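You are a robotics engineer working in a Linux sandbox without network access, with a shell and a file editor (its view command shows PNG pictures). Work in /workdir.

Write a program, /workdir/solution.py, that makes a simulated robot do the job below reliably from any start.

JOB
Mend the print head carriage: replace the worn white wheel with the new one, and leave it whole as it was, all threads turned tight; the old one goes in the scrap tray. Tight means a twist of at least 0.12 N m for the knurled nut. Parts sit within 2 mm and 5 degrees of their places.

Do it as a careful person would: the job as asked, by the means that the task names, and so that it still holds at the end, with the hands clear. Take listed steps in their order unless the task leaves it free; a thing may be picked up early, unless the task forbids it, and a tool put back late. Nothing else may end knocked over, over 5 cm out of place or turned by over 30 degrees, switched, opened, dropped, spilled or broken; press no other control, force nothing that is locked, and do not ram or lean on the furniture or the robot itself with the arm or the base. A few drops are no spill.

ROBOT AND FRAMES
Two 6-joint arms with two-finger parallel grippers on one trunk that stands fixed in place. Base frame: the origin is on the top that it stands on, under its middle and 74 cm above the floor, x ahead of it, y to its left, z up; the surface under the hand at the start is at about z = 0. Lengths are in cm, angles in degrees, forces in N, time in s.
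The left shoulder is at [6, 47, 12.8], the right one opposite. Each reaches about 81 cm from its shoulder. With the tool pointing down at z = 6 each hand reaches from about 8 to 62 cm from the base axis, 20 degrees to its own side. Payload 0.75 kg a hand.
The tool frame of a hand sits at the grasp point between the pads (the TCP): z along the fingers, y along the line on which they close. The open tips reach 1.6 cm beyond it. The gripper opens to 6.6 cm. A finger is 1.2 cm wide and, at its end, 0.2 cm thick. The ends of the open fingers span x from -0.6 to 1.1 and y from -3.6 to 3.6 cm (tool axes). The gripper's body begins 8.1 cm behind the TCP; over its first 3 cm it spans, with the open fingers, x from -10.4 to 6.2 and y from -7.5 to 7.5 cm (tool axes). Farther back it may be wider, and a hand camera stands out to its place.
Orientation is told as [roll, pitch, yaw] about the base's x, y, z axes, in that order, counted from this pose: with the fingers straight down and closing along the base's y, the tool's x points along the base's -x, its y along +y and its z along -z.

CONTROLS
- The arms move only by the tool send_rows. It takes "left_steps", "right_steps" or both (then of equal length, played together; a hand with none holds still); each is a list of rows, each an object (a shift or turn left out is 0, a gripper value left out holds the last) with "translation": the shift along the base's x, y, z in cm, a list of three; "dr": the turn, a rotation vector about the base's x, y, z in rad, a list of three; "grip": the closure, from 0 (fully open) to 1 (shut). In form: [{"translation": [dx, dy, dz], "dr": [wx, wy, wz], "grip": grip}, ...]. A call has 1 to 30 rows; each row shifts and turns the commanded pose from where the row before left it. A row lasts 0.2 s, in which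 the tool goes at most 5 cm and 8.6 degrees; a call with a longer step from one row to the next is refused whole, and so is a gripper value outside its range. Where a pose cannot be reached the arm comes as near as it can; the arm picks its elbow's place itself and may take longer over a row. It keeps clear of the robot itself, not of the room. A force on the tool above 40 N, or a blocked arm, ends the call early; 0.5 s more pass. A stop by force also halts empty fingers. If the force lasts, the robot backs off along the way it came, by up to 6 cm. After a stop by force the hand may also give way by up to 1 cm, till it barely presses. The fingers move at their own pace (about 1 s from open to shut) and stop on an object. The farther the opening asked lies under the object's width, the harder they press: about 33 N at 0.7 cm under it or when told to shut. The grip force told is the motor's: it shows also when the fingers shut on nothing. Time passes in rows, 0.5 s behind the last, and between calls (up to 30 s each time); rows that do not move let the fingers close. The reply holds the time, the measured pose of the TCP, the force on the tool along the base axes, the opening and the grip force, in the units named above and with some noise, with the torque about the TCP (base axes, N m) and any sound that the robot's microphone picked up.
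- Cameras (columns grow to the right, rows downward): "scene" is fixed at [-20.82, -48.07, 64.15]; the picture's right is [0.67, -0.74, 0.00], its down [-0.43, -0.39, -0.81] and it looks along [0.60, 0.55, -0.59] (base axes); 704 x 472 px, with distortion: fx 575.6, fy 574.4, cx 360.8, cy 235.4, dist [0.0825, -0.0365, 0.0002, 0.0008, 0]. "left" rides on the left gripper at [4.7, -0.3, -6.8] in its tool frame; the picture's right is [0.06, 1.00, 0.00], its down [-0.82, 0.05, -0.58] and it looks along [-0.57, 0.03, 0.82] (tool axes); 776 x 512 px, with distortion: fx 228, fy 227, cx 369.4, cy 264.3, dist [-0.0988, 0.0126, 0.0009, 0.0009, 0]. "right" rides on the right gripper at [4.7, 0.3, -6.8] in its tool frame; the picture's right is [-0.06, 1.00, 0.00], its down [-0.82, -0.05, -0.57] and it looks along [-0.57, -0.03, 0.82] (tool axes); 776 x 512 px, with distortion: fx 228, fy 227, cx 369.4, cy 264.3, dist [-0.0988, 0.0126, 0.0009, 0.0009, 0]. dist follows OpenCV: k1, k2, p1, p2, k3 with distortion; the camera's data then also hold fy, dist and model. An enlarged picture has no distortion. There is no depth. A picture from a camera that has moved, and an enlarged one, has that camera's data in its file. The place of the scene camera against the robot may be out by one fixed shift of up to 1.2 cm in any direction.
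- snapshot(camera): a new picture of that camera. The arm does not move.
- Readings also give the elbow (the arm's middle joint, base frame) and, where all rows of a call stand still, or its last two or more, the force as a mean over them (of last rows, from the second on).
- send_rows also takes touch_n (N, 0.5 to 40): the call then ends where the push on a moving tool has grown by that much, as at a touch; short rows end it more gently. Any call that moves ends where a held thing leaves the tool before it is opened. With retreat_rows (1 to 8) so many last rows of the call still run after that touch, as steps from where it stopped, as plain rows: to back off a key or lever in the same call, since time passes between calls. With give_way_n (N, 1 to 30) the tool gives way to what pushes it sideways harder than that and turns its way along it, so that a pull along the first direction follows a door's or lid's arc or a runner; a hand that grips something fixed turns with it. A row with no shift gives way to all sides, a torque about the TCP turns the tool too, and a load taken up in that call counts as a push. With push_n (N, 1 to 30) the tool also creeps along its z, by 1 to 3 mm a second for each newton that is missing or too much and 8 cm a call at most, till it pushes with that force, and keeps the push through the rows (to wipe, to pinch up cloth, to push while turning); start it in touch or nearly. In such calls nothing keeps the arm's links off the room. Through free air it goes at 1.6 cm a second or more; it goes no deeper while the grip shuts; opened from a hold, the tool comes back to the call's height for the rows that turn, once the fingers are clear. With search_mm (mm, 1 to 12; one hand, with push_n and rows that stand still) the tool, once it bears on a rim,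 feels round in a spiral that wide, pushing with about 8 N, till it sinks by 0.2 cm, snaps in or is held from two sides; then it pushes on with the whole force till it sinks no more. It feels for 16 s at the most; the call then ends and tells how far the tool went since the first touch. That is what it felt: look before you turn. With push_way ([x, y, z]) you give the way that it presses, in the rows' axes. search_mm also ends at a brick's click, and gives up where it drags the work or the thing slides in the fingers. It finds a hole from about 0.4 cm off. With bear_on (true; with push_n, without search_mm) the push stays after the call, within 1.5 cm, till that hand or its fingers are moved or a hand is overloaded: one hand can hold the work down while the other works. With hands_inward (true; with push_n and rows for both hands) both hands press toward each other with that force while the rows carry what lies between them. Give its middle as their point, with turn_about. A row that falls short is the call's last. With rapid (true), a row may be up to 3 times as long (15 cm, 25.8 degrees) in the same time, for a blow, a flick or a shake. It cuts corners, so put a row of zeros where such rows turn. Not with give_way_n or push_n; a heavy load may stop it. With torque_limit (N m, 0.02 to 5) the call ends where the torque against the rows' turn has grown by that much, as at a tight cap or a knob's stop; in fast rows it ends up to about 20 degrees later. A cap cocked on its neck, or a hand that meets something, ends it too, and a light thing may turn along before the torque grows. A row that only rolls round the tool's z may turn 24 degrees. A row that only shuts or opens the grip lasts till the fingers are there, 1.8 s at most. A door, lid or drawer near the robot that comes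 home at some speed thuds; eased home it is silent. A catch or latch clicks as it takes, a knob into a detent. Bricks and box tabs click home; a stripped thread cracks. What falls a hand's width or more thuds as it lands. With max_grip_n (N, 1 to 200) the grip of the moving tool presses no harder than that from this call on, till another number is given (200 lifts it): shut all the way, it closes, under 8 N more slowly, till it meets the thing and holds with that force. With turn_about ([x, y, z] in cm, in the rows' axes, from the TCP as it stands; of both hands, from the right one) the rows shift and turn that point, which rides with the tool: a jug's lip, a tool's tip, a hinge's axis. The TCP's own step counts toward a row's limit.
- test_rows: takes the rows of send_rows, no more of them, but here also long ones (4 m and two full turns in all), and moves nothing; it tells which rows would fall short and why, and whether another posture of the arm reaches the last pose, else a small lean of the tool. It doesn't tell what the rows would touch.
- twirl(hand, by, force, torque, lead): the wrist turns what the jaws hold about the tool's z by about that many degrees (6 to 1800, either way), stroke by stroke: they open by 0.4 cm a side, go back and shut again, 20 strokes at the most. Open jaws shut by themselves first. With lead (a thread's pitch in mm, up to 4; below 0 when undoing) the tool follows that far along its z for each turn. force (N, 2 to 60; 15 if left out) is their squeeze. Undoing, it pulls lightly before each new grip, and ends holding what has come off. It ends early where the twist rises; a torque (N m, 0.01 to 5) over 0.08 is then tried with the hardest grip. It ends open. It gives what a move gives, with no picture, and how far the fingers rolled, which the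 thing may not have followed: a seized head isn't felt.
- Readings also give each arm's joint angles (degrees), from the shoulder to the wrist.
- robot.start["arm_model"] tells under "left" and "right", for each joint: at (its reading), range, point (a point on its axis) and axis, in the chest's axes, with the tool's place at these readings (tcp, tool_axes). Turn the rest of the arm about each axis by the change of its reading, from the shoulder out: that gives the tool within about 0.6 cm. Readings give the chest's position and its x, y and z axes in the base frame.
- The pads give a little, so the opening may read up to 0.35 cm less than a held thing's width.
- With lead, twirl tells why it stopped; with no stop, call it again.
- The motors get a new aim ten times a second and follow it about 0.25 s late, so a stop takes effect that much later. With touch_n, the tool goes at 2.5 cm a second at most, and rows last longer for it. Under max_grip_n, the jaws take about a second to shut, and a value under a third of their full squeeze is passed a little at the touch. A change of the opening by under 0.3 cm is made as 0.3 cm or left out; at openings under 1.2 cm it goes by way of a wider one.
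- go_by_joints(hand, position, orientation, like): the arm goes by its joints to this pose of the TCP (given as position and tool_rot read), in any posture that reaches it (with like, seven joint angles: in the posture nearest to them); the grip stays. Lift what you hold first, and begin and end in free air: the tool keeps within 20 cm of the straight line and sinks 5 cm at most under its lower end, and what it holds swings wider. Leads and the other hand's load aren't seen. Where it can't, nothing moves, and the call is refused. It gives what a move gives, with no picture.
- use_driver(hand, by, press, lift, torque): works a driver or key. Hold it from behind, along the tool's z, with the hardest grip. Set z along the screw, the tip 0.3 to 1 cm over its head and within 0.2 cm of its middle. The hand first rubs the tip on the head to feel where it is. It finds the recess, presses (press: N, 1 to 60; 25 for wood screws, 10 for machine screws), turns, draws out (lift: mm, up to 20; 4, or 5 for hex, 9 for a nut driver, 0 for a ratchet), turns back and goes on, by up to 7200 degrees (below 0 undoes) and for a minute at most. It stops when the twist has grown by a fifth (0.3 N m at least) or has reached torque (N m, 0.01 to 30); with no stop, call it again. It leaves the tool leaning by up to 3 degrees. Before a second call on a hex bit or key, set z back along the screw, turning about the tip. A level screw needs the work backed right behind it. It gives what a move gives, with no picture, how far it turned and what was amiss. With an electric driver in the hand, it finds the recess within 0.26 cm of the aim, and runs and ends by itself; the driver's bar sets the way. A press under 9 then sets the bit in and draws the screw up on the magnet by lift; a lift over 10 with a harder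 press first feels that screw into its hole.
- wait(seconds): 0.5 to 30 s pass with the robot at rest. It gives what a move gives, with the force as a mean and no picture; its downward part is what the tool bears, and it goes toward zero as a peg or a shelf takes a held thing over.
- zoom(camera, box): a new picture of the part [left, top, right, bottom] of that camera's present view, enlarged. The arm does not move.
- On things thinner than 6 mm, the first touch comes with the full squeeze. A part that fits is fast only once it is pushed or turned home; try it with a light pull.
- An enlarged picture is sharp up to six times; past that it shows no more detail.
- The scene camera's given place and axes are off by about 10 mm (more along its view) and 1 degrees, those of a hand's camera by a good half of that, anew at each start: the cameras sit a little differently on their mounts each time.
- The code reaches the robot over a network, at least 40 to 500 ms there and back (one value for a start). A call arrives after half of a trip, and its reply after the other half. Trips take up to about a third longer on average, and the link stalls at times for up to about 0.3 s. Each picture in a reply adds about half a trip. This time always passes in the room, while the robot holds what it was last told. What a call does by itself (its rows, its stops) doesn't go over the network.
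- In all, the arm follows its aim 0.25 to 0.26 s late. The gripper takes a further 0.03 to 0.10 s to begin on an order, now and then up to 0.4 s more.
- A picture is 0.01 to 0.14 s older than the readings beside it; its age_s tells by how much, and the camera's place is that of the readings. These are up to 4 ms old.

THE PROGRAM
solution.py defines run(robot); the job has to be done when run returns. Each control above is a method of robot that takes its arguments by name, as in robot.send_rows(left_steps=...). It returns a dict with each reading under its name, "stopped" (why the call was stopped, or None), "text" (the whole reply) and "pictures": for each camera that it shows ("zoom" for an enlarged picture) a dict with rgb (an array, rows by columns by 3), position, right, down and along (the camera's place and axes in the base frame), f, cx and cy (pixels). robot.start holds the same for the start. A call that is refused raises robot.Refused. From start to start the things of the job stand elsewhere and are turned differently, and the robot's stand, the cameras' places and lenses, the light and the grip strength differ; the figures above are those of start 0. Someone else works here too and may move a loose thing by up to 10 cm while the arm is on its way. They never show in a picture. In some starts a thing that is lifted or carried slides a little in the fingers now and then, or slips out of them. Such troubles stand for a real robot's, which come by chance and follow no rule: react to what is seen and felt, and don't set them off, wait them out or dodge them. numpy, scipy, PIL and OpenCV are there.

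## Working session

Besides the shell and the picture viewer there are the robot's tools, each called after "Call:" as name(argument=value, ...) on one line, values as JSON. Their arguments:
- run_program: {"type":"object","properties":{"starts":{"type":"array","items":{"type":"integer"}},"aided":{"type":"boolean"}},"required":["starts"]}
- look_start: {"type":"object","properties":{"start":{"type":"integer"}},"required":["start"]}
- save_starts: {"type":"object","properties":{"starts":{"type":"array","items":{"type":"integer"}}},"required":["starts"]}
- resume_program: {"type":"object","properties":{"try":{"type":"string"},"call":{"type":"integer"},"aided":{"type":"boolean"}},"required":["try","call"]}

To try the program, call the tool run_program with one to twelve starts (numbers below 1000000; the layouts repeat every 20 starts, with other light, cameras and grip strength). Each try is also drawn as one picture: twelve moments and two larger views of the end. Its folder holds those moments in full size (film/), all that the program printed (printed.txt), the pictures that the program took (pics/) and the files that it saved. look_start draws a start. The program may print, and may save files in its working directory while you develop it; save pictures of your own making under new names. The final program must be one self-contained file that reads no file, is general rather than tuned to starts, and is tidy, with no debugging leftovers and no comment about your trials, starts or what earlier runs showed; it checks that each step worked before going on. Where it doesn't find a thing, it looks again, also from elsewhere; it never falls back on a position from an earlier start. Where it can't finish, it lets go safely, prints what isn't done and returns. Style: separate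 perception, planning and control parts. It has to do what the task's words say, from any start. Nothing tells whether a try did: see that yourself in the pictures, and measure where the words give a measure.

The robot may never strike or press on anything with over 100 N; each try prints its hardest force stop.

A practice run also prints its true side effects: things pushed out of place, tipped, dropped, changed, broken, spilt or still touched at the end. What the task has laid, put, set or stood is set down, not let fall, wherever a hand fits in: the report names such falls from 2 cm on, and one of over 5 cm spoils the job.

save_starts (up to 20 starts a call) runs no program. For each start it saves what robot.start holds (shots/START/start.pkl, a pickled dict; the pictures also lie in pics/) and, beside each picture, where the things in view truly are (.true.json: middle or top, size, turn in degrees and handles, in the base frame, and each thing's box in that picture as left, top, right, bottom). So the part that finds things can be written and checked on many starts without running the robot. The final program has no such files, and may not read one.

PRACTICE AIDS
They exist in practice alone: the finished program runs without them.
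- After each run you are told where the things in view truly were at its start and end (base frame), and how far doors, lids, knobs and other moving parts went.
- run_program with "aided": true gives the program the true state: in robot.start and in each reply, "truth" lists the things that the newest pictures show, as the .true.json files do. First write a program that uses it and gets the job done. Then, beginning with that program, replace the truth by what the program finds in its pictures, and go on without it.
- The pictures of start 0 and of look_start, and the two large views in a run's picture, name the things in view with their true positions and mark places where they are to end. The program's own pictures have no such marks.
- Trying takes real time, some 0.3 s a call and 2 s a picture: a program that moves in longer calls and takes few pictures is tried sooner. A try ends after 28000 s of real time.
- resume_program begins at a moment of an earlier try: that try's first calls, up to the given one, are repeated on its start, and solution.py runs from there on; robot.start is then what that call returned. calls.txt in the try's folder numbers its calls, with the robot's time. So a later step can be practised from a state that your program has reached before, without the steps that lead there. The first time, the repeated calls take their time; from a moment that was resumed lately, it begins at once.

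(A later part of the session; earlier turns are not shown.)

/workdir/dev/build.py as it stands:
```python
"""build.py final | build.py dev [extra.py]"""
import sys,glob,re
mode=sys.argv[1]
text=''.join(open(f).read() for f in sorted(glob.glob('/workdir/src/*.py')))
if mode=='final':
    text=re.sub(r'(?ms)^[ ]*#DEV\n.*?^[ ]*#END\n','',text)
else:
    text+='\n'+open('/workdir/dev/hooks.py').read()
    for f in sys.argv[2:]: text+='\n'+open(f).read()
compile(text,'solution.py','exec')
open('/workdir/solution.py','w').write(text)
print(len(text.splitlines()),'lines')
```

```bash
cd /workdir && wc -l src/*.py && python3 dev/build.py final && wc solution.py && awk 'length>120' solution.py | wc -l
```

```text
   81 src/00_head.py
  110 src/10_model.py
  227 src/20_fit.py
  178 src/25_find.py
  288 src/30_bench.py
  275 src/40_arm.py
  216 src/45_eyes.py
  566 src/50_job.py
   55 src/60_run.py
 1996 total
1888 lines
 1888 10851 94352 solution.py
5
```

```bash
cd /workdir && cat dev/build.py && cat src/00_head.py src/10_model.py
```

```text
"""build.py final | build.py dev [extra.py]"""
import sys,glob,re
mode=sys.argv[1]
text=''.join(open(f).read() for f in sorted(glob.glob('/workdir/src/*.py')))
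if mode=='final':
    text=re.sub(r'(?ms)^[ ]*#DEV\n.*?^[ ]*#END\n','',text)
else:
    text+='\n'+open('/workdir/dev/hooks.py').read()
    for f in sys.argv[2:]: text+='\n'+open(f).read()
compile(text,'solution.py','exec')
open('/workdir/solution.py','w').write(text)
print(len(text.splitlines()),'lines')
import collections
import copy

import cv2
import numpy as np
from scipy.spatial import ConvexHull
from scipy.spatial.transform import Rotation


# ----------------------------------------------------------------------------
# Geometry (lengths in cm; a pose is a 4 x 4 matrix)
# ----------------------------------------------------------------------------

def make_pose(position=(0, 0, 0), rotation=None):
    pose = np.eye(4)
    pose[:3, 3] = position
    if rotation is not None:
        pose[:3, :3] = rotation
    return pose


def turn(vector):
    """Rotation matrix of a rotation vector (rad)."""
    return cv2.Rodrigues(np.array(vector, float))[0]


def turn_vector(rotation):
    return Rotation.from_matrix(rotation).as_rotvec()


def about_z(degrees):
    return turn([0, 0, np.radians(degrees)])


def tipped(position, degrees):
    """A pose that is turned about the y axis."""
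    return make_pose(position, turn([0, np.radians(degrees), 0]))


def inverse(pose):
    return make_pose(-pose[:3, :3].T @ pose[:3, 3], pose[:3, :3].T)


def carry(pose, points):
    return np.asarray(points, float) @ pose[:3, :3].T + pose[:3, 3]


def gap_between(start, goal):
    """Shift and rotation vector that lead from one pose to another."""
    return np.r_[goal[:3, 3] - start[:3, 3], turn_vector(goal[:3, :3] @ start[:3, :3].T)]


def length(vector):
    return float(np.linalg.norm(vector))


def wrap(degrees, period=360.0):
    return (degrees + period / 2) % period - period / 2


def heading(pose):
    """Direction of a pose's x axis about the vertical, in degrees."""
    return float(np.degrees(np.arctan2(pose[1, 0], pose[0, 0])))


def lean(pose):
    """Angle between a pose's z axis and the vertical line, in degrees."""
    return float(np.degrees(np.arccos(min(1.0, abs(pose[2, 2])))))


POINTING_DOWN = np.diag([-1.0, 1.0, -1.0])


def tool_pose(position, yaw):
    """Pose of a tool that points straight down."""
    return make_pose(position, about_z(yaw) @ POINTING_DOWN)


def tool_yaw(pose):
    return wrap(heading(pose) + 180)


# ----------------------------------------------------------------------------
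# Shapes of the things of the job
# ----------------------------------------------------------------------------

TABLE, ORANGE, TEAL, RED, METAL, BLACK, UNKNOWN = range(7)
PAINT_COLOURS = {TABLE: (180, 150, 110), ORANGE: (195, 110, 25), TEAL: (20, 115, 115), RED: (165, 25, 35),
                 METAL: (140, 143, 148), BLACK: (30, 30, 32), UNKNOWN: (100, 100, 100)}


class Solid:
    """A convex piece of one paint. The outline of a traced one is used for fitting."""

    def __init__(self, corners, paint, traced=True):
        self.corners, self.paint, self.traced = np.array(corners, float), paint, traced
        self.faces = np.unique(np.round(ConvexHull(self.corners).equations, 6), axis=0)

    def placed(self, pose, **changes):
        twin = copy.copy(self)
        normals = self.faces[:, :3] @ pose[:3, :3].T
        twin.corners = carry(pose, self.corners)
        twin.faces = np.c_[normals, self.faces[:, 3] - normals @ pose[:3, 3]]
        vars(twin).update(changes)
        return twin


def placed(solids, pose, **changes):
    return [solid.placed(pose, **changes) for solid in solids]


def corners_of(solids):
    return np.concatenate([solid.corners for solid in solids])


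def block(xs, ys, zs, paint, traced=True):
    return Solid([(x, y, z) for x in xs for y in ys for z in zs], paint, traced)


def circle(radius, height, count=32, at=(0, 0)):
    angles = np.arange(count) * 2 * np.pi / count
    return np.c_[at[0] + radius * np.cos(angles), at[1] + radius * np.sin(angles), np.full(count, height)]


def drum(profile, paint, at=(0, 0), traced=True):
    """A round piece, given as (radius, height) pairs."""
    return Solid(np.concatenate([circle(r, z, at=at) for r, z in profile]), paint, traced)


# Each part's frame has its origin at the middle of its underside. The cradle and the
# carriage share an origin on the table; x runs from the single stud to the pair.
STUDS = np.array([(-3.0, 0.0), (3.0, -2.6), (3.0, 2.6)])
STUD_TOP, WHEEL_SEAT, BRACE_SEAT = 9.5, 5.5, 6.52
NUT_SEAT, NUT_FREE, THREAD_PITCH = 8.36, 8.83, 0.08
WHEEL_RADIUS, WHEEL_HEIGHT = 1.2, 1.02
NUT_RADIUS, NUT_HEIGHT, NUT_HEAD = 1.022, 1.42, 0.57
BRACE_HEIGHT, BRACE_BAR, BRACE_WIDTH = 1.85, 0.9, 1.58

CRADLE = [block((-5.8, 5.8), (-6.19, 6.19), (0, 0.43), ORANGE)] + [
    piece for a in (-1, 1) for b in (-1, 1) for piece in (
        block((a * 3.45, a * 5.01), (b * 3.03, b * 4.6), (0.43, 4.39), ORANGE),
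        block((a * 4.48, a * 5.01), (b * 3.03, b * 4.6), (4.39, 5.02), ORANGE),
        block((a * 3.45, a * 5.01), (b * 4.07, b * 4.6), (4.39, 5.02), ORANGE))]
CARRIAGE = [block((-4.35, 4.35), (-3.94, 3.94), (4.39, 4.76), METAL),
            block((-4.4, 3.0), (-2.3, 2.3), (1.1, 4.39), UNKNOWN, traced=False)] + [
    drum(profile, METAL, stud) for stud in STUDS
    for profile in ([(0.47, 4.76), (0.47, WHEEL_SEAT)], [(0.25, WHEEL_SEAT), (0.25, 9.35), (0.15, STUD_TOP)])]
WHEEL_PROFILE = [(0.94, 0), (WHEEL_RADIUS, 0.24), (WHEEL_RADIUS, 0.77), (0.94, WHEEL_HEIGHT)]
RINGS = [(0.8, METAL), (0.678, BLACK), (0.424, METAL), (0.28, UNKNOWN)]
BEARING = [drum([(radius, 1.027 + 0.003 * layer), (radius, 1.028 + 0.003 * layer)], paint, traced=paint != UNKNOWN)
           for layer, (radius, paint) in enumerate(RINGS)]
SHADED_BEARING = placed(BEARING[:1], np.eye(4), paint=BLACK)
WHEEL = [drum(WHEEL_PROFILE, BLACK)] + BEARING
WORN_WHEEL = [drum(WHEEL_PROFILE, METAL)] + BEARING
NUT = [drum([(0.56, 0.04), (0.56, NUT_HEAD)], RED), drum([(NUT_RADIUS, NUT_HEAD), (NUT_RADIUS, NUT_HEIGHT)], RED)]
BRACE = [block((-2.4, 3.0), (-0.79, 0.79), (BRACE_BAR, 1.83), TEAL),
         block((2.21, 3.79), (-1.98, 1.98), (BRACE_BAR, 1.83), TEAL)] + [
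    drum(profile, TEAL, stud) for stud in STUDS
    for profile in ([(0.51, 0), (0.51, 0.84)], [(0.905, 0.84), (0.905, BRACE_HEIGHT)])]

TRAY_FLOOR, TRAY_RIM = 0.4, 2.2
TRAY = [block((-5.5, 5.5), (-4.25, 4.25), (0, TRAY_FLOOR), RED)] + [
    wall for side in (-1, 1) for wall in (block((side * 5.2, side * 5.5), (-4.25, 4.25), (0, TRAY_RIM), RED),
                                          block((-5.5, 5.5), (side * 3.95, side * 4.25), (0, TRAY_RIM), RED))]

FINGER_REACH, PAD_MIDDLE, WIDE_OPEN = 1.6, 0.27, 6.6
FINGER_END = [(x, y, FINGER_REACH) for x in (-0.17, 0.833) for y in (-0.007, 0.164)]
FINGER_MIDDLE = [(x, y, -1.5) for x in (-1.27, 1.423) for y in (0.301, 1.584)]
FINGER_ROOT = [(x, y, -4.8) for x in (-2.5, 2.1) for y in (0.55, 4.5)]
FINGER = [Solid(FINGER_END + FINGER_MIDDLE, BLACK), Solid(FINGER_MIDDLE + FINGER_ROOT, BLACK, traced=False)]

# paint: the main colour; width: between the fingers; tips: how far above its underside the fingertips
# end in a grip; seat: the height of its underside on the carriage; search: how far its edges are sought;
# stances: how it can rest with its middle over the origin, upright first;
# shaded: how it looks where its bright metal mirrors the dark hand.
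Kind = collections.namedtuple("Kind", "solids paint width height radius tips seat round search stances shaded",
                              defaults=[None])
NUTS = Kind(NUT, RED, 2 * NUT_RADIUS, NUT_HEIGHT, NUT_RADIUS, 0.66, NUT_SEAT, True, 0.35,
            [np.eye(4), tipped((-0.6, 0, 0.36), 47), tipped((-0.85, 0, NUT_RADIUS), 90), tipped((0, 0, NUT_HEIGHT), 180)])
WHEELS = Kind(WHEEL, BLACK, 2 * WHEEL_RADIUS, WHEEL_HEIGHT, WHEEL_RADIUS, 0.15, WHEEL_SEAT, True, 0.17,
              [np.eye(4), tipped((-WHEEL_HEIGHT / 2, 0, WHEEL_RADIUS), 90)])
WORN_WHEELS = WHEELS._replace(solids=WORN_WHEEL, paint=METAL, shaded=WORN_WHEEL[:1] + SHADED_BEARING)
BRACES = Kind(BRACE, TEAL, BRACE_WIDTH, BRACE_HEIGHT, 4.9, 0.7, BRACE_SEAT, False, 0.6,
              [make_pose((-1.3, 0, 0)), tipped((1.3, 0, BRACE_HEIGHT), 180)])


def fingers(opening):
    """Both fingers in the tool's frame."""
    return [solid for side in (-1, 1)
            for solid in placed(FINGER, make_pose((0, side * opening / 2, 0), np.diag([1.0, side, 1.0])))]
```

```bash
cd /workdir && cat src/20_fit.py src/25_find.py
```

```text
# ----------------------------------------------------------------------------
# Perception: pictures and model fitting
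# ----------------------------------------------------------------------------

class View:
    """A picture without distortion; `read` is its camera's pose by the readings."""

    def __init__(self, picture, gains=(1, 1, 1)):
        rgb, self.f = picture["rgb"], float(picture["f"])
        self.centre = np.array([picture["cx"], picture["cy"]], float)
        if picture.get("dist") is not None:
            cx, cy = self.centre
            lens = np.array([[self.f, 0, cx], [0, picture["fy"], cy], [0, 0, 1]])
            plain = np.array([[self.f, 0, cx], [0, self.f, cy], [0, 0, 1]])
            rgb = cv2.undistort(rgb, lens, np.array(picture["dist"], float), None, plain)
        self.rgb = rgb * np.array(gains, np.float32)
        self.size = np.array(rgb.shape[1::-1])
        #DEV
        self.marks = []
        #END
        axes = np.array([picture["right"], picture["down"], picture["along"]], float).T
        self.read = make_pose(picture["position"], Rotation.from_matrix(axes).as_matrix())

    def pixels(self, points):
        """Pixels of points given in the camera's frame."""
        return self.centre + self.f * points[..., :2] / np.maximum(points[..., 2:], 1e-3)

    def rays(self, pixels):
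        flat = (np.asarray(pixels, float) - self.centre) / self.f
        return np.concatenate([flat, np.ones_like(flat[..., :1])], axis=-1)

    def holds(self, pixels, margin=0):
        return np.all((pixels >= margin) & (pixels <= self.size - 1 - margin), axis=-1)

    def colours(self, pixels):
        grid = np.asarray(pixels, np.float32)
        return cv2.remap(self.rgb, grid[..., 0], grid[..., 1], cv2.INTER_LINEAR,
                         borderMode=cv2.BORDER_REPLICATE)


def white_balance(view):
    """Gains that give the table, which fills the top of this view, its usual colour."""
    width, height = view.size
    table = np.median(view.rgb[:height // 3, width // 5:-width // 5].reshape(-1, 3), axis=0)
    gains = np.array(PAINT_COLOURS[TABLE]) / np.maximum(table, 1)
    return gains / gains.mean()


def tint(rgb):
    """Redness, yellowness and a damped brightness of colours."""
    rgb = np.asarray(rgb, np.float32) + 6.0
    total = rgb.sum(axis=-1)
    return np.stack([(rgb[..., 0] - rgb[..., 1]) / total, (rgb[..., 1] - rgb[..., 2]) / total,
                     0.1 * np.log(total)], axis=-1)


PAINT_TINTS = tint([PAINT_COLOURS[paint] for paint in range(len(PAINT_COLOURS))])
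EDGE_TRUST = 0.1


class Stage:
    """What a view would show of some solids, given in the camera's frame."""

    def __init__(self, view, solids):
        self.view = view
        self.items = [(solid, view.pixels(solid.corners)) for solid in solids if solid.corners[:, 2].min() > 0.1]

    def cast(self, pixels):
        """Paint and depth at these pixels."""
        paint, depth = np.full(len(pixels), TABLE), np.full(len(pixels), np.inf)
        rays = self.view.rays(pixels)
        for solid, flat in self.items:
            low, high = flat.min(axis=0), flat.max(axis=0)
            near = np.flatnonzero((pixels[:, 0] >= low[0]) & (pixels[:, 0] <= high[0])
                                  & (pixels[:, 1] >= low[1]) & (pixels[:, 1] <= high[1]))
            if not len(near):
                continue
            slope = rays[near] @ solid.faces[:, :3].T
            slope[slope == 0] = 1e-12
            reach = -solid.faces[:, 3] / slope
            enter = np.where(slope < 0, reach, -np.inf).max(axis=1)
            leave = np.where(slope > 0, reach, np.inf).min(axis=1)
            hit = (enter < leave) & (enter < depth[near])
            paint[near[hit]], depth[near[hit]] = solid.paint, enter[hit]
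        return paint, depth

    def outline(self, spacing, clear=2.5):
        """Visible points on the traced outlines where two paints meet.

        Gives the points, their outward normals in the picture, and the paints inside and outside."""
        found = [(np.zeros((0, 3)), np.zeros((0, 2)), np.zeros(0, int))]
        for solid, flat in self.items:
            if not solid.traced:
                continue
            ring = cv2.convexHull(flat.astype(np.float32), returnPoints=False)[:, 0]
            ring = np.append(ring, ring[0])
            steps = np.diff(flat[ring], axis=0)
            spans = np.linalg.norm(steps, axis=1) + 1e-9
            ends = np.cumsum(spans)
            at = np.arange(spacing / 2, ends[-1], max(spacing, ends[-1] / 1500))
            side = np.searchsorted(ends, at)
            rest = ((ends[side] - at) / spans[side])[:, None]
            points = solid.corners[ring[side]] * rest + solid.corners[ring[side + 1]] * (1 - rest)
            normals = steps[side][:, ::-1] * [1, -1] / spans[side, None]
            found.append((points, normals, np.full(len(at), solid.paint)))
        columns = [np.concatenate(column) for column in zip(*found)]
        shown = self.view.holds(self.view.pixels(columns[0]), clear + 2)
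        points, normals, inner = [column[shown] for column in columns]
        probes = self.view.pixels(points) + np.array([-clear, -0.6, 0.6, clear])[:, None, None] * normals
        paint, depth = [a.reshape(4, len(points)) for a in self.cast(probes.reshape(-1, 2))]
        good = ((paint[0] == inner) & (paint[1] == inner) & (paint[2] == paint[3])
                & (paint[2] != inner) & (paint[2] != UNKNOWN)
                & (np.abs(depth[1] - points[:, 2]) < 0.5) & (depth[2] > points[:, 2] - 0.1))
        return points[good], normals[good], inner[good], paint[2][good]


def find_edges(view, pixels, normals, inner, outer, reach):
    """Offsets along the normals to the nearest change between the two paints, and their weights."""
    width = 3
    along = np.arange(-reach - width - 1, reach + width + 2)
    lines = pixels[:, None] + along[None, :, None] * normals[:, None]
    tangents = (normals[:, ::-1] * [1, -1])[:, None]
    rgb = sum(view.colours(lines + side * tangents) for side in (-1.5, 0, 1.5)) / 3
    wanted = PAINT_TINTS[inner] - PAINT_TINTS[outer]
    contrast = np.linalg.norm(wanted, axis=1)
    level = np.einsum("nlc,nc->nl", tint(rgb), wanted / contrast[:, None] ** 2)
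    spots = np.arange(width + 1, len(along) - width - 1)
    step = sum(level[:, spots - k] - level[:, spots + k] for k in range(1, width + 1)) / width
    favour = 1 - 0.35 * (along[spots] / (reach + 1.0)) ** 2
    best = np.argmax(np.minimum(step, 0.6 + 0.3 * step) * favour, axis=1)
    rows = np.arange(len(pixels))
    strength = step[rows, best]
    window = rgb[rows[:, None], spots[best][:, None] + np.arange(-width - 1, width + 2)]
    change = window[:, :2].mean(axis=1) - window[:, -2:].mean(axis=1)
    slope = np.maximum(np.einsum("nlc,nc->nl", -np.diff(window, axis=1), change), 0) ** 2 + 1e-9
    middles = np.arange(-width - 0.5, width + 1)
    offsets = along[spots][best] + slope @ middles / slope.sum(axis=1)
    weights = np.clip((strength - 0.2) / 0.3, 0, 1)
    return offsets, weights * view.holds(pixels + offsets[:, None] * normals, width)


Fit = collections.namedtuple("Fit", "pose spread share count")


def fit_pose(view, solids, pose, leeway, others=(), search=0.15, spacing=4.0):
    """Move a body, posed in the camera's frame, until its outline lies on the picture's edges.

    `leeway` is the expected error along and about the body's own axes (cm, degrees), and `search` how
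    far aside edges are sought (cm). The result holds the pose, its covariance, and the share and
    number of outline points that lie on an edge."""
    scale = view.f / max(carry(pose, corners_of(solids))[:, 2].mean(), 3.0)
    widest, finest = np.clip(search * scale, 5, 40), max(3, 0.05 * scale)
    reaches = np.geomspace(widest, finest, 2 + int(2.5 * np.log(max(widest / finest, 1)))).round().astype(int)
    prior = np.diag(1 / (np.array(leeway, float) * [1, 1, 1, *np.radians([1, 1, 1])]) ** 2)
    hiding = placed(others, np.eye(4), traced=False)
    first, result = pose, Fit(pose, np.linalg.inv(prior), 0.0, 0)
    for reach in reaches:
        points, normals, inner, outer = Stage(view, placed(solids, pose) + hiding).outline(spacing)
        if len(points) < 8:
            return result._replace(share=0.0, count=0)
        offsets, weights = find_edges(view, view.pixels(points), normals, inner, outer, reach)
        pull = np.c_[normals, -(normals * points[:, :2]).sum(axis=1) / points[:, 2]] * view.f / points[:, 2:]
        pull = pull @ pose[:3, :3]
        slope = np.c_[pull, np.cross(carry(inverse(pose), points), pull)]
        back = gap_between(np.eye(4), inverse(pose) @ first)
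        step = np.zeros(6)
        for stage in range(8):
            misses = offsets - slope @ step
            trust = EDGE_TRUST * weights / (1 + (misses / max(0.7, 0.5 * reach * 0.7 ** stage)) ** 2)
            information = (slope.T * trust) @ slope + prior
            step = np.linalg.solve(information, (slope.T * trust) @ offsets + prior @ back)
        pose = pose @ make_pose(step[:3], turn(step[3:]))
        hits = (np.abs(offsets - slope @ step) < finest / 2) & (weights > 0.3)
        result = Fit(pose, np.linalg.inv(information), float(hits.mean()), int(hits.sum()))
    #DEV
    view.marks.append((view.pixels(points), normals, offsets, hits))
    #END
    return result


def fit_part(view, kind, pose, leeway, others, search, pivot=np.eye(4)):
    """Fit a part in whichever of its looks suits best; the leeway is about a pivot, posed in the part's frame."""
    fit = max((fit_pose(view, placed(solids, inverse(pivot)), pose @ pivot, leeway, others, search)
               for solids in (kind.solids, kind.shaded) if solids), key=lambda fit: fit.count)
    return fit._replace(pose=fit.pose @ inverse(pivot))


def colour_classes(rgb):
    """Masks of the orange, teal and red pixels."""
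    redness, yellowness, _ = np.moveaxis(tint(rgb), -1, 0)
    return {ORANGE: (yellowness > 0.135) & (redness > 0.15), TEAL: redness < -0.1,
            RED: (redness > 0.27) & (yellowness < 0.08)}


def centre_on_colours(view, solids, pose, others=(), reach=120, cell=6):
    """Swing a body about the camera until its coloured areas cover those of the picture."""
    grid = np.mgrid[0:view.size[1]:cell, 0:view.size[0]:cell][::-1].transpose(1, 2, 0).astype(float)
    paint = Stage(view, placed(solids, pose) + list(others)).cast(grid.reshape(-1, 2))[0].reshape(grid.shape[:2])
    seen, pad = colour_classes(view.rgb[::cell, ::cell]), reach // cell
    wanted = np.dstack([(paint == key) * gain for key, gain in ((ORANGE, 1), (TEAL, 2), (RED, 1))])
    shown = np.pad(np.dstack([seen[key] for key in (ORANGE, TEAL, RED)]) - 0.2, ((pad, pad), (pad, pad), (0, 0)))
    match = cv2.matchTemplate(shown.astype(np.float32), wanted.astype(np.float32), cv2.TM_CCORR)
    _, best, _, where = cv2.minMaxLoc(match)
    middle = carry(pose, corners_of(solids).mean(axis=0))
    moved = view.rays(view.pixels(middle) + (np.array(where) - pad) * cell)
    swing = turn(np.cross(middle / length(middle), moved / length(moved)))
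    return make_pose(rotation=swing) @ pose, best / max(wanted.sum(), 1)


def find_fingers(view, opening, guess):
    """Pose of the tool in the camera's frame, from the dark outline of its fingers."""
    solids = fingers(opening)
    points, normals, _, _ = Stage(view, placed(solids, guess)).outline(14)
    dark = np.clip(1.7 - view.rgb.max(axis=2) / 60, 0, 1)
    pose = guess
    for span, step in ((1.7, 0.17), (0.2, 0.04)):
        blur = max(2.0, 0.6 * step * view.f / length(guess[:3, 3]))
        smooth = cv2.GaussianBlur(dark, (0, 0), blur)
        ticks = np.arange(-span, span + step / 2, step)
        shifts = np.stack(np.meshgrid(ticks, ticks, ticks), axis=-1).reshape(-1, 3) + (pose - guess)[:3, 3]
        pixels = view.pixels(points + shifts[:, None])
        inside, outside = [cv2.remap(smooth, (pixels + side * 1.5 * blur * normals).astype(np.float32), None,
                                     cv2.INTER_LINEAR, borderMode=cv2.BORDER_REPLICATE) for side in (-1, 1)]
        pose = make_pose(shifts[np.argmax((inside - outside).sum(axis=1))]) @ guess
    return fit_pose(view, solids, pose, (0.6, 0.6, 0.6, 0.5, 0.5, 0.5), search=0.13)



# ----------------------------------------------------------------------------
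# Perception: finding things on the table
# ----------------------------------------------------------------------------

CELL = 0.2
GRID = np.mgrid[0:66:CELL, -50:50:CELL].transpose(1, 2, 0)
Patch = collections.namedtuple("Patch", "cells middle area shares whole")


def disc(radius):
    size = 2 * int(round(radius / CELL)) + 1
    return cv2.getStructuringElement(cv2.MORPH_ELLIPSE, (size, size))


def grow(mask, radius):
    return cv2.dilate(mask.astype(np.uint8), disc(radius)) > 0


def shrink(mask, radius):
    return cv2.erode(mask.astype(np.uint8), disc(radius)) > 0


class TopView:
    """A view laid out on a level plane, cell by cell of GRID; `hiding` are solids in the camera's frame."""

    def __init__(self, view, camera, height=0.0, hiding=()):
        self.view, self.camera, self.hiding = view, camera, list(hiding)
        local = carry(inverse(camera), np.dstack([GRID, np.full(GRID.shape[:2], height)]))
        pixels = view.pixels(local)
        self.seen = view.holds(pixels, 1) & (local[..., 2] > 1) & (np.linalg.norm(local, axis=-1) < 65)
        cover = np.zeros(view.rgb.shape[:2], np.uint8)
        for _, flat in Stage(view, hiding).items:
            cv2.fillConvexPoly(cover, cv2.convexHull(flat.clip(-2e4, 2e4).astype(np.int32)), 1)
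        grid = pixels.clip(-9, 9999).astype(np.float32)
        self.seen &= cv2.remap(cv2.dilate(cover, np.ones((5, 5))), grid, None, cv2.INTER_NEAREST) == 0
        rgb = cv2.remap(cv2.GaussianBlur(view.rgb, (0, 0), max(0.6, view.f / 700)), grid, None, cv2.INTER_LINEAR)
        tints, usual = tint(rgb), PAINT_TINTS[TABLE]
        woody = self.seen & (np.abs(tints[..., :2] - usual[:2]).max(axis=-1) < 0.04)
        if woody.sum() > 50:
            usual = np.median(tints[woody], axis=0)
        strength = (tints[..., :2] @ usual[:2]) / (usual[:2] @ usual[:2])
        aside = np.linalg.norm(tints[..., :2] - strength[..., None] * usual[:2], axis=-1)
        light = np.exp(10 * (tints[..., 2] - usual[2]))
        self.table = self.seen & (strength > 0.5) & (strength < 1.7) & (aside < 0.035) & (light > 0.42)
        self.paints = colour_classes(rgb)
        grey = np.linalg.norm(tints[..., :2], axis=-1) < 0.09
        self.paints[BLACK] = grey & (light < 0.6)
        self.paints[METAL] = grey & (light >= 0.6) & ~self.table

    def patches(self, mask, gap=0.4):
        """Connected areas of a mask, with gaps up to twice this wide closed."""
        mask = shrink(grow(mask & self.seen, gap), gap)
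        count, labels, stats, _ = cv2.connectedComponentsWithStats(mask.astype(np.uint8))
        rim = grow(~self.seen, CELL)
        found = []
        for label in np.flatnonzero(stats[1:, cv2.CC_STAT_AREA] * CELL ** 2 > 1.2) + 1:
            cells = labels == label
            shares = {key: float(area[cells].mean()) for key, area in self.paints.items()}
            found.append(Patch(GRID[cells], GRID[cells].mean(axis=0), cells.sum() * CELL ** 2, shares,
                               not rim[cells].any()))
        return found


def rectangle_round(points):
    """Level pose of the smallest rectangle round points, with x along its long side, and its sides."""
    middle, sides, angle = cv2.minAreaRect(np.asarray(points, np.float32))
    return make_pose((*middle, 0), about_z(angle + 90 * (sides[1] > sides[0]))), sorted(sides, reverse=True)


def spot_cradle(top):
    """Places that show the cradle's orange next to the brace's teal, the best first."""
    teal = GRID[top.paints[TEAL] & top.seen]
    found = []
    for patch in top.patches(top.paints[ORANGE], 2.0):
        near = np.linalg.norm(teal - patch.middle, axis=1) < 13
        if patch.area > 25 and near.sum() * CELL ** 2 > 4:
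            found.append((patch.area, tuple(rectangle_round(patch.cells)[0][:2, 3])))
    return [np.array(place) for _, place in sorted(found, reverse=True)]


def find_assembly(view, camera, solids, place, others):
    """Fit the whole assembly, whichever way it is turned, near a place on the table."""
    trials = [centre_on_colours(view, solids, inverse(camera) @ make_pose((*place, 0), about_z(yaw)), others, 180, 10)
              for yaw in range(0, 360, 15)]
    trials.sort(key=lambda trial: -trial[1])
    fits = [fit_pose(view, solids, pose, (3, 3, 3, 5, 5, 10), others, 1.0)
            for pose, _ in trials[:3]]
    return max(fits, key=lambda fit: fit.share)


def spot_tray(top):
    """Pose of the red tray, if most of its outline is in view."""
    for patch in top.patches(top.paints[RED]):
        if 50 < patch.area < 150:
            guess = inverse(top.camera) @ rectangle_round(patch.cells)[0]
            fit = max((fit_pose(top.view, TRAY, guess @ make_pose(rotation=about_z(yaw)), (2, 2, 0.3, 1, 1, 15),
                                top.hiding, 1.5, spacing=3.0) for yaw in (0, 90)), key=lambda fit: fit.count)
            if fit.share > 0.65 and 3.0 * fit.count * fit.pose[2, 3] / top.view.f > 22:
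                pose = top.camera @ fit.pose
                return make_pose((*pose[:2, 3], 0), about_z(heading(pose)))
    return None


def spot_dark_discs(top):
    """Places where a wheel may lie, as seen from afar."""
    return [patch.middle for patch in top.patches(~top.table)
            if patch.whole and 1.7 < patch.area < 6.5 and patch.shares[BLACK] + patch.shares[METAL] > 0.45]


def spot_coloured(top, kind):
    """Places that show about as much of its colour as a kind of part has, apart from areas as wide as the tray."""
    low, high = (1.6, 8.5) if kind.round else (8.0, 45.0)
    mask = top.paints[kind.paint]
    if kind.round:
        mask = mask & ~grow(shrink(grow(mask, 1.4), 3.6), 2.4)
    return [patch.middle for patch in top.patches(mask) if low < patch.area < high]


def spot_wheels(view, plane, radius, tyre, cell=0.05):
    """Points of a plane, posed in the camera's frame, that show the rings of a wheel's bearing; the best first."""
    grid = np.mgrid[-radius - 1:radius + 1:cell, -radius - 1:radius + 1:cell].transpose(1, 2, 0)
    pixels = view.pixels(carry(plane, np.dstack([grid, np.zeros(grid.shape[:2])]))).clip(-9, 9999)
    light = cv2.GaussianBlur(np.log(view.colours(pixels).sum(axis=-1) + 18), (0, 0), 0.7)
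    half = int(0.95 / cell)
    reach = np.linalg.norm(np.mgrid[-half:half + 1, -half:half + 1], axis=0) * cell
    pattern = np.full(reach.shape, tyre == METAL, np.float32)
    for ring, paint in RINGS[:-1]:
        pattern[reach < ring] = paint == METAL
    mask = ((reach > 0.3) & (reach < 0.95)).astype(np.float32)
    match = cv2.matchTemplate(light, cv2.GaussianBlur(pattern, (0, 0), 0.9), cv2.TM_CCOEFF_NORMED, mask=mask)
    match = np.nan_to_num(match, posinf=0, neginf=0) * view.holds(pixels[half:-half, half:-half], 5)
    peaks = np.argwhere((match > 0.55) & (match == cv2.dilate(match, np.ones((21, 21)))))
    return [grid[i + half, j + half] for i, j in sorted(peaks, key=lambda peak: -match[tuple(peak)])]


def fit_resting(view, kind, stance, ground, others):
    """Fit a part that rests in a stance, turned any way, near the origin of a level frame (in the camera's)."""
    yaws, sink, play = ([0], 0.02, 0.01) if kind.round and lean(stance) < 1 else (range(0, 360, 20), 0.2, 10)
    rough = [fit_part(view, kind, ground @ make_pose(rotation=about_z(yaw)) @ stance,
                      (0.6, 0.6, sink, 0.1, 0.1, play), others, kind.search, inverse(stance)) for yaw in yaws]
    fine = [fit_part(view, kind, fit.pose, (0.3, 0.3, 0.4, 0.5, 0.5, 0.3 * play), others, 0.1, inverse(stance))
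            for fit in sorted(rough, key=lambda fit: -fit.share)[:4]]
    return max(fine, key=lambda fit: fit.share)


def bore_contrast(view, kind, pose):
    """How well the bores stand out on the near side of a part that is posed in the camera's frame."""
    height = kind.height * (pose[:3, 2] @ pose[:3, 3] < 0)
    hole, face = [view.colours(view.pixels(carry(pose, [circle(radius, height, at=middle) for middle in
                                                        ([(0, 0)] if kind.round else STUDS)])))
                  for radius in (0.18, 0.43)]
    differences = np.linalg.norm(hole - np.median(face, axis=1, keepdims=True), axis=-1)
    return float(np.percentile(differences, 25, axis=1).sum())


def fit_any_stance(view, kind, ground, others):
    """The stance that suits a resting part best, and its fit. The bores tell which end of it is up."""
    fits = [fit_resting(view, kind, stance, ground, others) for stance in kind.stances]
    ratings = np.array([fit.share - 0.12 * (index > 0) for index, fit in enumerate(fits)])
    if kind.seat != WHEEL_SEAT:
        bores = np.array([bore_contrast(view, kind, fit.pose) for fit in fits])
        ratings += 0.2 * np.minimum(bores / 30, 1)
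        ratings[-1] += 0.3 if bores[-1] > 1.15 * bores[0] + 3 else -1.0
    best = int(np.argmax(ratings))
    return kind.stances[best], fits[best]


def tyre_lightness(view, pose, others):
    """How light the tyre of a wheel, posed in the camera's frame, looks beside the table."""
    points = carry(pose, np.concatenate([circle(1.07, 0.9), circle(WHEEL_RADIUS, 0.5)]))
    pixels = view.pixels(points)
    depth = Stage(view, placed(WHEEL, pose) + list(others)).cast(pixels)[1]
    pixels = pixels[view.holds(pixels) & (depth > points[:, 2] - 0.1)]
    if len(pixels) < 6:
        return 0.0
    return float(np.median(view.colours(pixels[None]).mean(axis=-1)) / np.percentile(view.rgb.mean(axis=-1), 70))
```

```bash
cd /workdir && cat src/30_bench.py
```

```text
# ----------------------------------------------------------------------------
# Planning: what lies where, and where the hand fits
# ----------------------------------------------------------------------------

ON_CARRIAGE, ON_TABLE, IN_TRAY, IN_HAND, LOST = "on the carriage", "on the table", "in the tray", "in the hand", "lost"
CRUISE, BEFORE_MAST = 14.5, 12.0
NUT_CARRYING_TIPS = 0.31
STEEPEST_LEAN = 37.0


class Part:
    """A part that can be picked up. `local` is its pose on the carriage, in the tool or on the bench;
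    `home` tells that it is known to be seated or tight."""

    def __init__(self, name, kind, stud=None):
        self.name, self.kind, self.stud = name, kind, stud
        self.state, self.local, self.home = ON_CARRIAGE, self.seat(), False

    def seat(self, height=None):
        """Its place on the carriage, or a place above that."""
        middle = (0, 0) if self.stud is None else STUDS[self.stud]
        return make_pose((*middle, self.kind.seat if height is None else height))

    @property
    def yaws(self):
        """Turns about its axis that make no difference."""
        return range(0, 360, 15) if self.kind.round else [0]

    def grips(self, leans=(0,)):
        """Poses of the tool that holds it, in its own frame; the tool may lean about its closing line."""
        middle, yaws = ((0, 0), self.yaws) if self.kind.round else ((0.6, 0), (180, 0))
        tips = NUT_CARRYING_TIPS if self.kind is NUTS and self.state == ON_TABLE else self.kind.tips
        return [tool_pose((*middle, tips + 0.5 * abs(np.sin(np.radians(angle)))), yaw)
                @ tipped((0, 0, 0), angle) @ make_pose((-PAD_MIDDLE, 0, -FINGER_REACH))
                for angle in leans for yaw in yaws]

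    @property
    def middle(self):
        return carry(self.local, (0, 0, self.kind.height / 2))

    @property
    def tilt(self):
        """Its angle from upright, or from the tool's axis while it is held."""
        return float(np.degrees(np.arccos(np.clip(self.local[2, 2] * (-1 if self.state == IN_HAND else 1), -1, 1))))

    @property
    def askew(self):
        return self.tilt > STEEPEST_LEAN + 4

    def table_grips(self):
        """Poses of the tool that take it from the table. If it has fallen over, the tool leans
        toward its top, so that setting it down with the opposite lean turns it toward upright."""
        if not self.askew:
            return [self.local @ grip for grip in self.grips((0, -12, 12, -24, 24))]
        angles = [70.0, 110.0] if self.kind.seat == WHEEL_SEAT else [self.tilt - STEEPEST_LEAN]
        grips = [self.local @ tool_pose((0, 0, self.kind.height / 2), yaw) @ tipped((0, 0, 0), side * angle)
                 @ make_pose((-PAD_MIDDLE, 0, 0.25 - FINGER_REACH))
                 for angle in angles for side in (-1, 1) for yaw in self.yaws]
        return [grip for grip in grips if abs(grip[2, 1]) < 0.05 and grip[2, 2] < -0.75]

    @property
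    def gape(self):
        """The opening that lets the fingers pass it."""
        return self.kind.width + 1.2

    def fills(self, opening):
        """Whether fingers that shut to this opening are on it."""
        return -0.4 < opening - self.kind.width < 0.1


def slab(xs, ys, height):
    x, y = np.meshgrid(*[np.linspace(*ends, int(ends[1] - ends[0]) + 2) for ends in (xs, ys)])
    return np.c_[x.ravel(), y.ravel(), np.full(x.size, height)]


ASSEMBLY_TOPS = np.concatenate([slab((-5.8, 5.8), (-6.2, 6.2), 0.6), slab((-5, 5), (-4.6, 4.6), 5.1),
                                slab((-4, 4), (-3.6, 3.6), 9.9)])
BRACE_TOPS = np.concatenate([slab((-3.9, 3.9), (-0.9, 0.9), BRACE_HEIGHT), slab((2.1, 3.9), (-3.5, 3.5), BRACE_HEIGHT)])
MAST_TOPS = np.concatenate([circle(4.5, z, 16, (x, 0)) for x, z in ((-1.5, 14), (-4, 20), (-6.5, 27), (-9, 45))])
TRAY_TOPS = slab((-5.5, 5.5), (-4.25, 4.25), TRAY_RIM)
TRAY_TOPS = TRAY_TOPS[(np.abs(TRAY_TOPS[:, :2]) > [5.4, 4.2]).any(axis=1)]


def clearance(tool, opening, tops):
    """Room between the hand, with all that lies behind it, and the tops of things."""
    half = opening / 2
    #                 tool z,  x from, to,   half width
    boxes = np.array([(1.6,    -0.6,   1.1,  half + 0.55),
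                      (0.7,    -1.3,   1.5,  half + 1.6),
                      (-1.5,   -2.0,   2.0,  half + 3.0),
                      (-3.2,   -2.6,   2.3,  half + 4.5),
                      (-5.4,   2.3,    7.9,  2.7),
                      (-8.0,   -10.5,  6.3,  7.6)]).T[:, :, None]
    x, y, z = carry(inverse(tool), tops).T
    gaps = np.maximum(np.maximum(z - boxes[0], np.abs(y) - boxes[3]), np.maximum(boxes[1] - x, x - boxes[2]))
    return float(gaps.min(initial=20.0))


def in_easy_reach(arm, spot):
    return 4.0 < arm.spare_reach(tool_pose((*spot, 8.0), 0)) < 36.0


class Bench:
    """All that is known of the things on the table."""

    def __init__(self):
        self.cradle = self.carriage = self.tray = None
        self.nuts = [Part("nut %d" % (stud + 1), NUTS, stud) for stud in range(len(STUDS))]
        self.wheels = [Part("wheel %d" % (stud + 1), WHEELS, stud) for stud in range(len(STUDS))]
        self.brace = Part("the brace", BRACES)
        self.spare = Part("the new wheel", WHEELS)
        self.spare.state, self.worn = LOST, None
        self.parts = [*self.nuts, *self.wheels, self.brace, self.spare]
        self.bare = np.zeros(GRID.shape[:2], bool)
        self.clutter = np.zeros((0, 3))

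    def pose_of(self, part):
        return self.carriage @ part.local if part.state == ON_CARRIAGE else part.local

    def carriage_solids(self, without=None):
        """The carriage and what is on it, in its own frame; the wheels only hide things."""
        solids = list(CARRIAGE)
        for part in self.parts:
            if part.state == ON_CARRIAGE and part is not without:
                plain = {"paint": UNKNOWN, "traced": False} if part.kind.seat == WHEEL_SEAT else {}
                solids += placed(part.kind.solids, part.local, **plain)
        return solids

    def scenery(self, without=None):
        return placed(CRADLE, self.cradle) + placed(self.carriage_solids(without), self.carriage)

    def tray_solids(self):
        return [] if self.tray is None else placed(TRAY, self.tray)

    def in_tray(self, place, margin=0.0):
        if self.tray is None:
            return False
        return bool(np.all(np.abs(carry(inverse(self.tray), (*place[:2], 0))[:2]) - margin < (5.2, 3.95)))

    def tray_behind(self, tool):
        """Whether the camera of a hand at this pose sees the red tray behind what lies between the fingers."""
        return self.in_tray(carry(tool, np.array([-0.57, 0, 1]) * tool[2, 3]), 2.8)

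    def table_solids(self):
        """The known things that stand loose on the table."""
        solids = self.tray_solids()
        for part in self.parts:
            if part.state == ON_TABLE:
                solids += placed(part.kind.solids, part.local)
        return solids

    def find_clutter(self):
        """Whatever is neither bare table nor a known thing counts as a steep heap."""
        flat = np.dstack([GRID, np.zeros(GRID.shape[:2])])
        for part in self.parts:
            if part.state == ON_TABLE:
                self.bare = self.bare | (np.linalg.norm(GRID - part.middle[:2], axis=-1) < part.kind.radius + 1.0)
        known = self.bare.copy()
        for pose, halves in ((self.cradle, (6.6, 7.0)), (self.tray, (6.4, 5.2))):
            if pose is not None:
                known |= (np.abs(carry(inverse(pose), flat)[..., :2]) < halves).all(axis=-1)
        taken = grow(shrink(~known, CELL), CELL)
        depth = cv2.distanceTransform(taken.astype(np.uint8), cv2.DIST_L2, 5) * CELL
        heaps = np.dstack([GRID, np.minimum(1.5 + 2.2 * depth, 27.0)])[::4, ::4]
        self.clutter = heaps[taken[::4, ::4] & (depth[::4, ::4] < 14)]

    def tops(self, near, radius=18.0, without=None, assembly=True):
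        """Top points of whatever stands round a place."""
        groups = [self.clutter, MAST_TOPS]
        if assembly:
            groups.append(carry(self.cradle, ASSEMBLY_TOPS))
        if self.tray is not None:
            groups.append(carry(self.tray, TRAY_TOPS))
        for part in self.parts:
            if part.state == ON_TABLE and part is not without:
                groups.append(carry(part.local, corners_of(part.kind.solids)[::3] if part.kind.round else BRACE_TOPS))
        tops = np.concatenate(groups)
        return tops[np.linalg.norm(tops[:, :2] - near[:2], axis=1) < radius]

    def best_pose(self, arm, poses, part, assembly=True, wrist=None):
        """Of some poses of the tool, the index of one with room, in reach, upright and with little turn of the wrist."""
        tops = self.tops(poses[0][:3, 3], without=part, assembly=assembly)
        wrist = arm.joints[5] if wrist is None else wrist
        ratings = []
        for index, pose in enumerate(poses):
            room = clearance(pose, part.gape, tops) if abs(arm.wrist_at(pose)) < 160 else -20.0
            effort = abs(arm.wrist_at(pose) - wrist) / 360 if part.kind.round else 0.5 * (index % 2)
            strain = 1.5 * max(3.0 - arm.spare_reach(pose), 0) + 0.1 * max(25.0 - arm.wrist_bend(pose), 0)
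            ratings.append(min(room, 1.5) - strain - 0.03 * lean(pose) - 0.4 * effort)
        return int(np.argmax(ratings))

    def best_grip(self, arm, part):
        """The pose in which an arm best takes a part from the table, and the least of its room and spare reach."""
        grips = part.table_grips()
        grip = grips[self.best_pose(arm, grips, part)]
        room = clearance(grip, part.gape, self.tops(grip[:3, 3], without=part))
        return grip, min(room, arm.spare_reach(grip) - 2.0)

    def is_heaped(self, place):
        """Whether a place lies well inside something unknown."""
        return self.tops(place, 1.5, assembly=False)[:, 2].max(initial=0.0) > 7.0

    def is_free(self, place, part):
        """Whether a part can be put down at this pose and be taken up again."""
        tops = self.tops(place[:3, 3], without=part)
        if np.linalg.norm(tops[:, :2] - place[:2, 3], axis=1).min(initial=20.0) < part.kind.radius + 3.2:
            return False
        grips = part.grips()[::2]
        return np.mean([clearance(place @ grip, part.gape, tops) > 1.5 for grip in grips]) > 0.3

    def free_place(self, part, arms):
        """A free pose on bare table near the cradle, away from the mast, that all these arms reach; or None."""
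        spots = GRID[::5, ::5][(shrink(self.bare, part.kind.radius + 1.5) & (GRID[..., 0] > BEFORE_MAST))[::5, ::5]]
        cost = (np.linalg.norm(spots - self.cradle[:2, 3], axis=1) + 0.15 * np.abs(spots[:, 0] - 20)
                + np.maximum(19 - np.linalg.norm(spots, axis=1), 0))
        for spot in spots[np.argsort(cost)]:
            place = make_pose((*spot, 0), about_z(heading(self.cradle)))
            if all(in_easy_reach(arm, spot) for arm in arms) and self.is_free(place, part):
                return place
        return None

    def roomiest_place(self, arm):
        """The pose on the table in an arm's reach that has most bare table round it."""
        room = cv2.distanceTransform(np.pad(self.bare, 1).astype(np.uint8), cv2.DIST_L2, 5)[1:-1:5, 1:-1:5]
        spots = GRID[::5, ::5].reshape(-1, 2)[np.argsort(-room.ravel())]
        return next(make_pose((*spot, 0)) for spot in spots if in_easy_reach(arm, spot))

    def route(self, arm, start, goal):
        """Poses that lead up, across in front of the mast and down to the goal, clear of everything."""
        def lifted(pose, front, height):
            return arm.within_reach(make_pose(np.maximum(pose[:3, 3], (front, -np.inf, height)), pose[:3, :3]))

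        for height in (CRUISE, 18.0, 23.0, 30.0):
            across = [lifted(pose, BEFORE_MAST, height) for pose in (start, goal)]
            if all(clearance(pose, arm.opening, self.tops(pose[:3, 3])) > 1.0 for pose in arm.line(*across, 3.0)[1:-1:2]):
                break
        out, back = ([lifted(pose, -np.inf, height)] * bool(pose[0, 3] < BEFORE_MAST) for pose in (start, goal))
        return [*out, *across, *back, goal]

    def lookouts(self, last):
        """Places from which to seek a thing that was last seen at this one, near ones first."""
        ring = [last[:2] + offset for offset in circle(9.0, 0, 4)[:, :2]]
        wide = [np.array([x, y], float) for x in (16, 34) for y in (-30, -10, 10, 30)]
        return [np.clip(spot, (BEFORE_MAST, -42), (42, 42))
                for spot in [last[:2], *ring, *sorted(wide, key=lambda spot: length(spot - last[:2]))]]

    @property
    def held(self):
        return next((part for part in self.parts if part.state == IN_HAND), None)

    def steps(self):
        """What may be done next, as pairs of a verb and a part; a later one stands in when an earlier one fails."""
        stripping = self.worn is None or self.worn.state == ON_CARRIAGE
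        lost = [part for part in self.parts if part.state == LOST]
        if self.held is not None:
            if not stripping and not self.held.askew:
                yield "scrap" if self.held is self.worn else "put on", self.held
            yield "set aside", self.held
        elif lost:
            yield "find", lost[0]
        elif stripping:
            on = [part for part in (*self.nuts, self.brace, self.worn) if part and part.state == ON_CARRIAGE]
            yield ("take off", on[0]) if on else ("pick out the match of", self.spare)
        else:
            for part in (self.worn, self.spare, self.brace, *self.nuts):
                if part.state == ON_TABLE:
                    yield "pick up", part
                elif part.state == ON_CARRIAGE and not part.home:
                    yield "tighten" if part.kind is NUTS else "seat", part
                if part in (self.spare, self.brace) and not part.home:
                    return

    def not_done(self):
        """What is left of the job, in words."""
        if self.worn is None or self.worn.state == ON_CARRIAGE:
            left = ["the worn wheel is still on the carriage"]
            return left + ["%s is off and %s" % (part.name, part.state)
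                           for part in (*self.nuts, self.brace) if part.state != ON_CARRIAGE]
        left = [] if self.worn.state == IN_TRAY else ["the worn wheel is not in the scrap tray"]
        for part in (self.spare, self.brace, *self.nuts):
            if part.state != ON_CARRIAGE:
                left.append("%s is not on the carriage but %s" % (part.name, part.state))
            elif not part.home:
                left.append("%s is not known to be %s" % (part.name, "tight" if part.kind is NUTS else "seated"))
        return left
```

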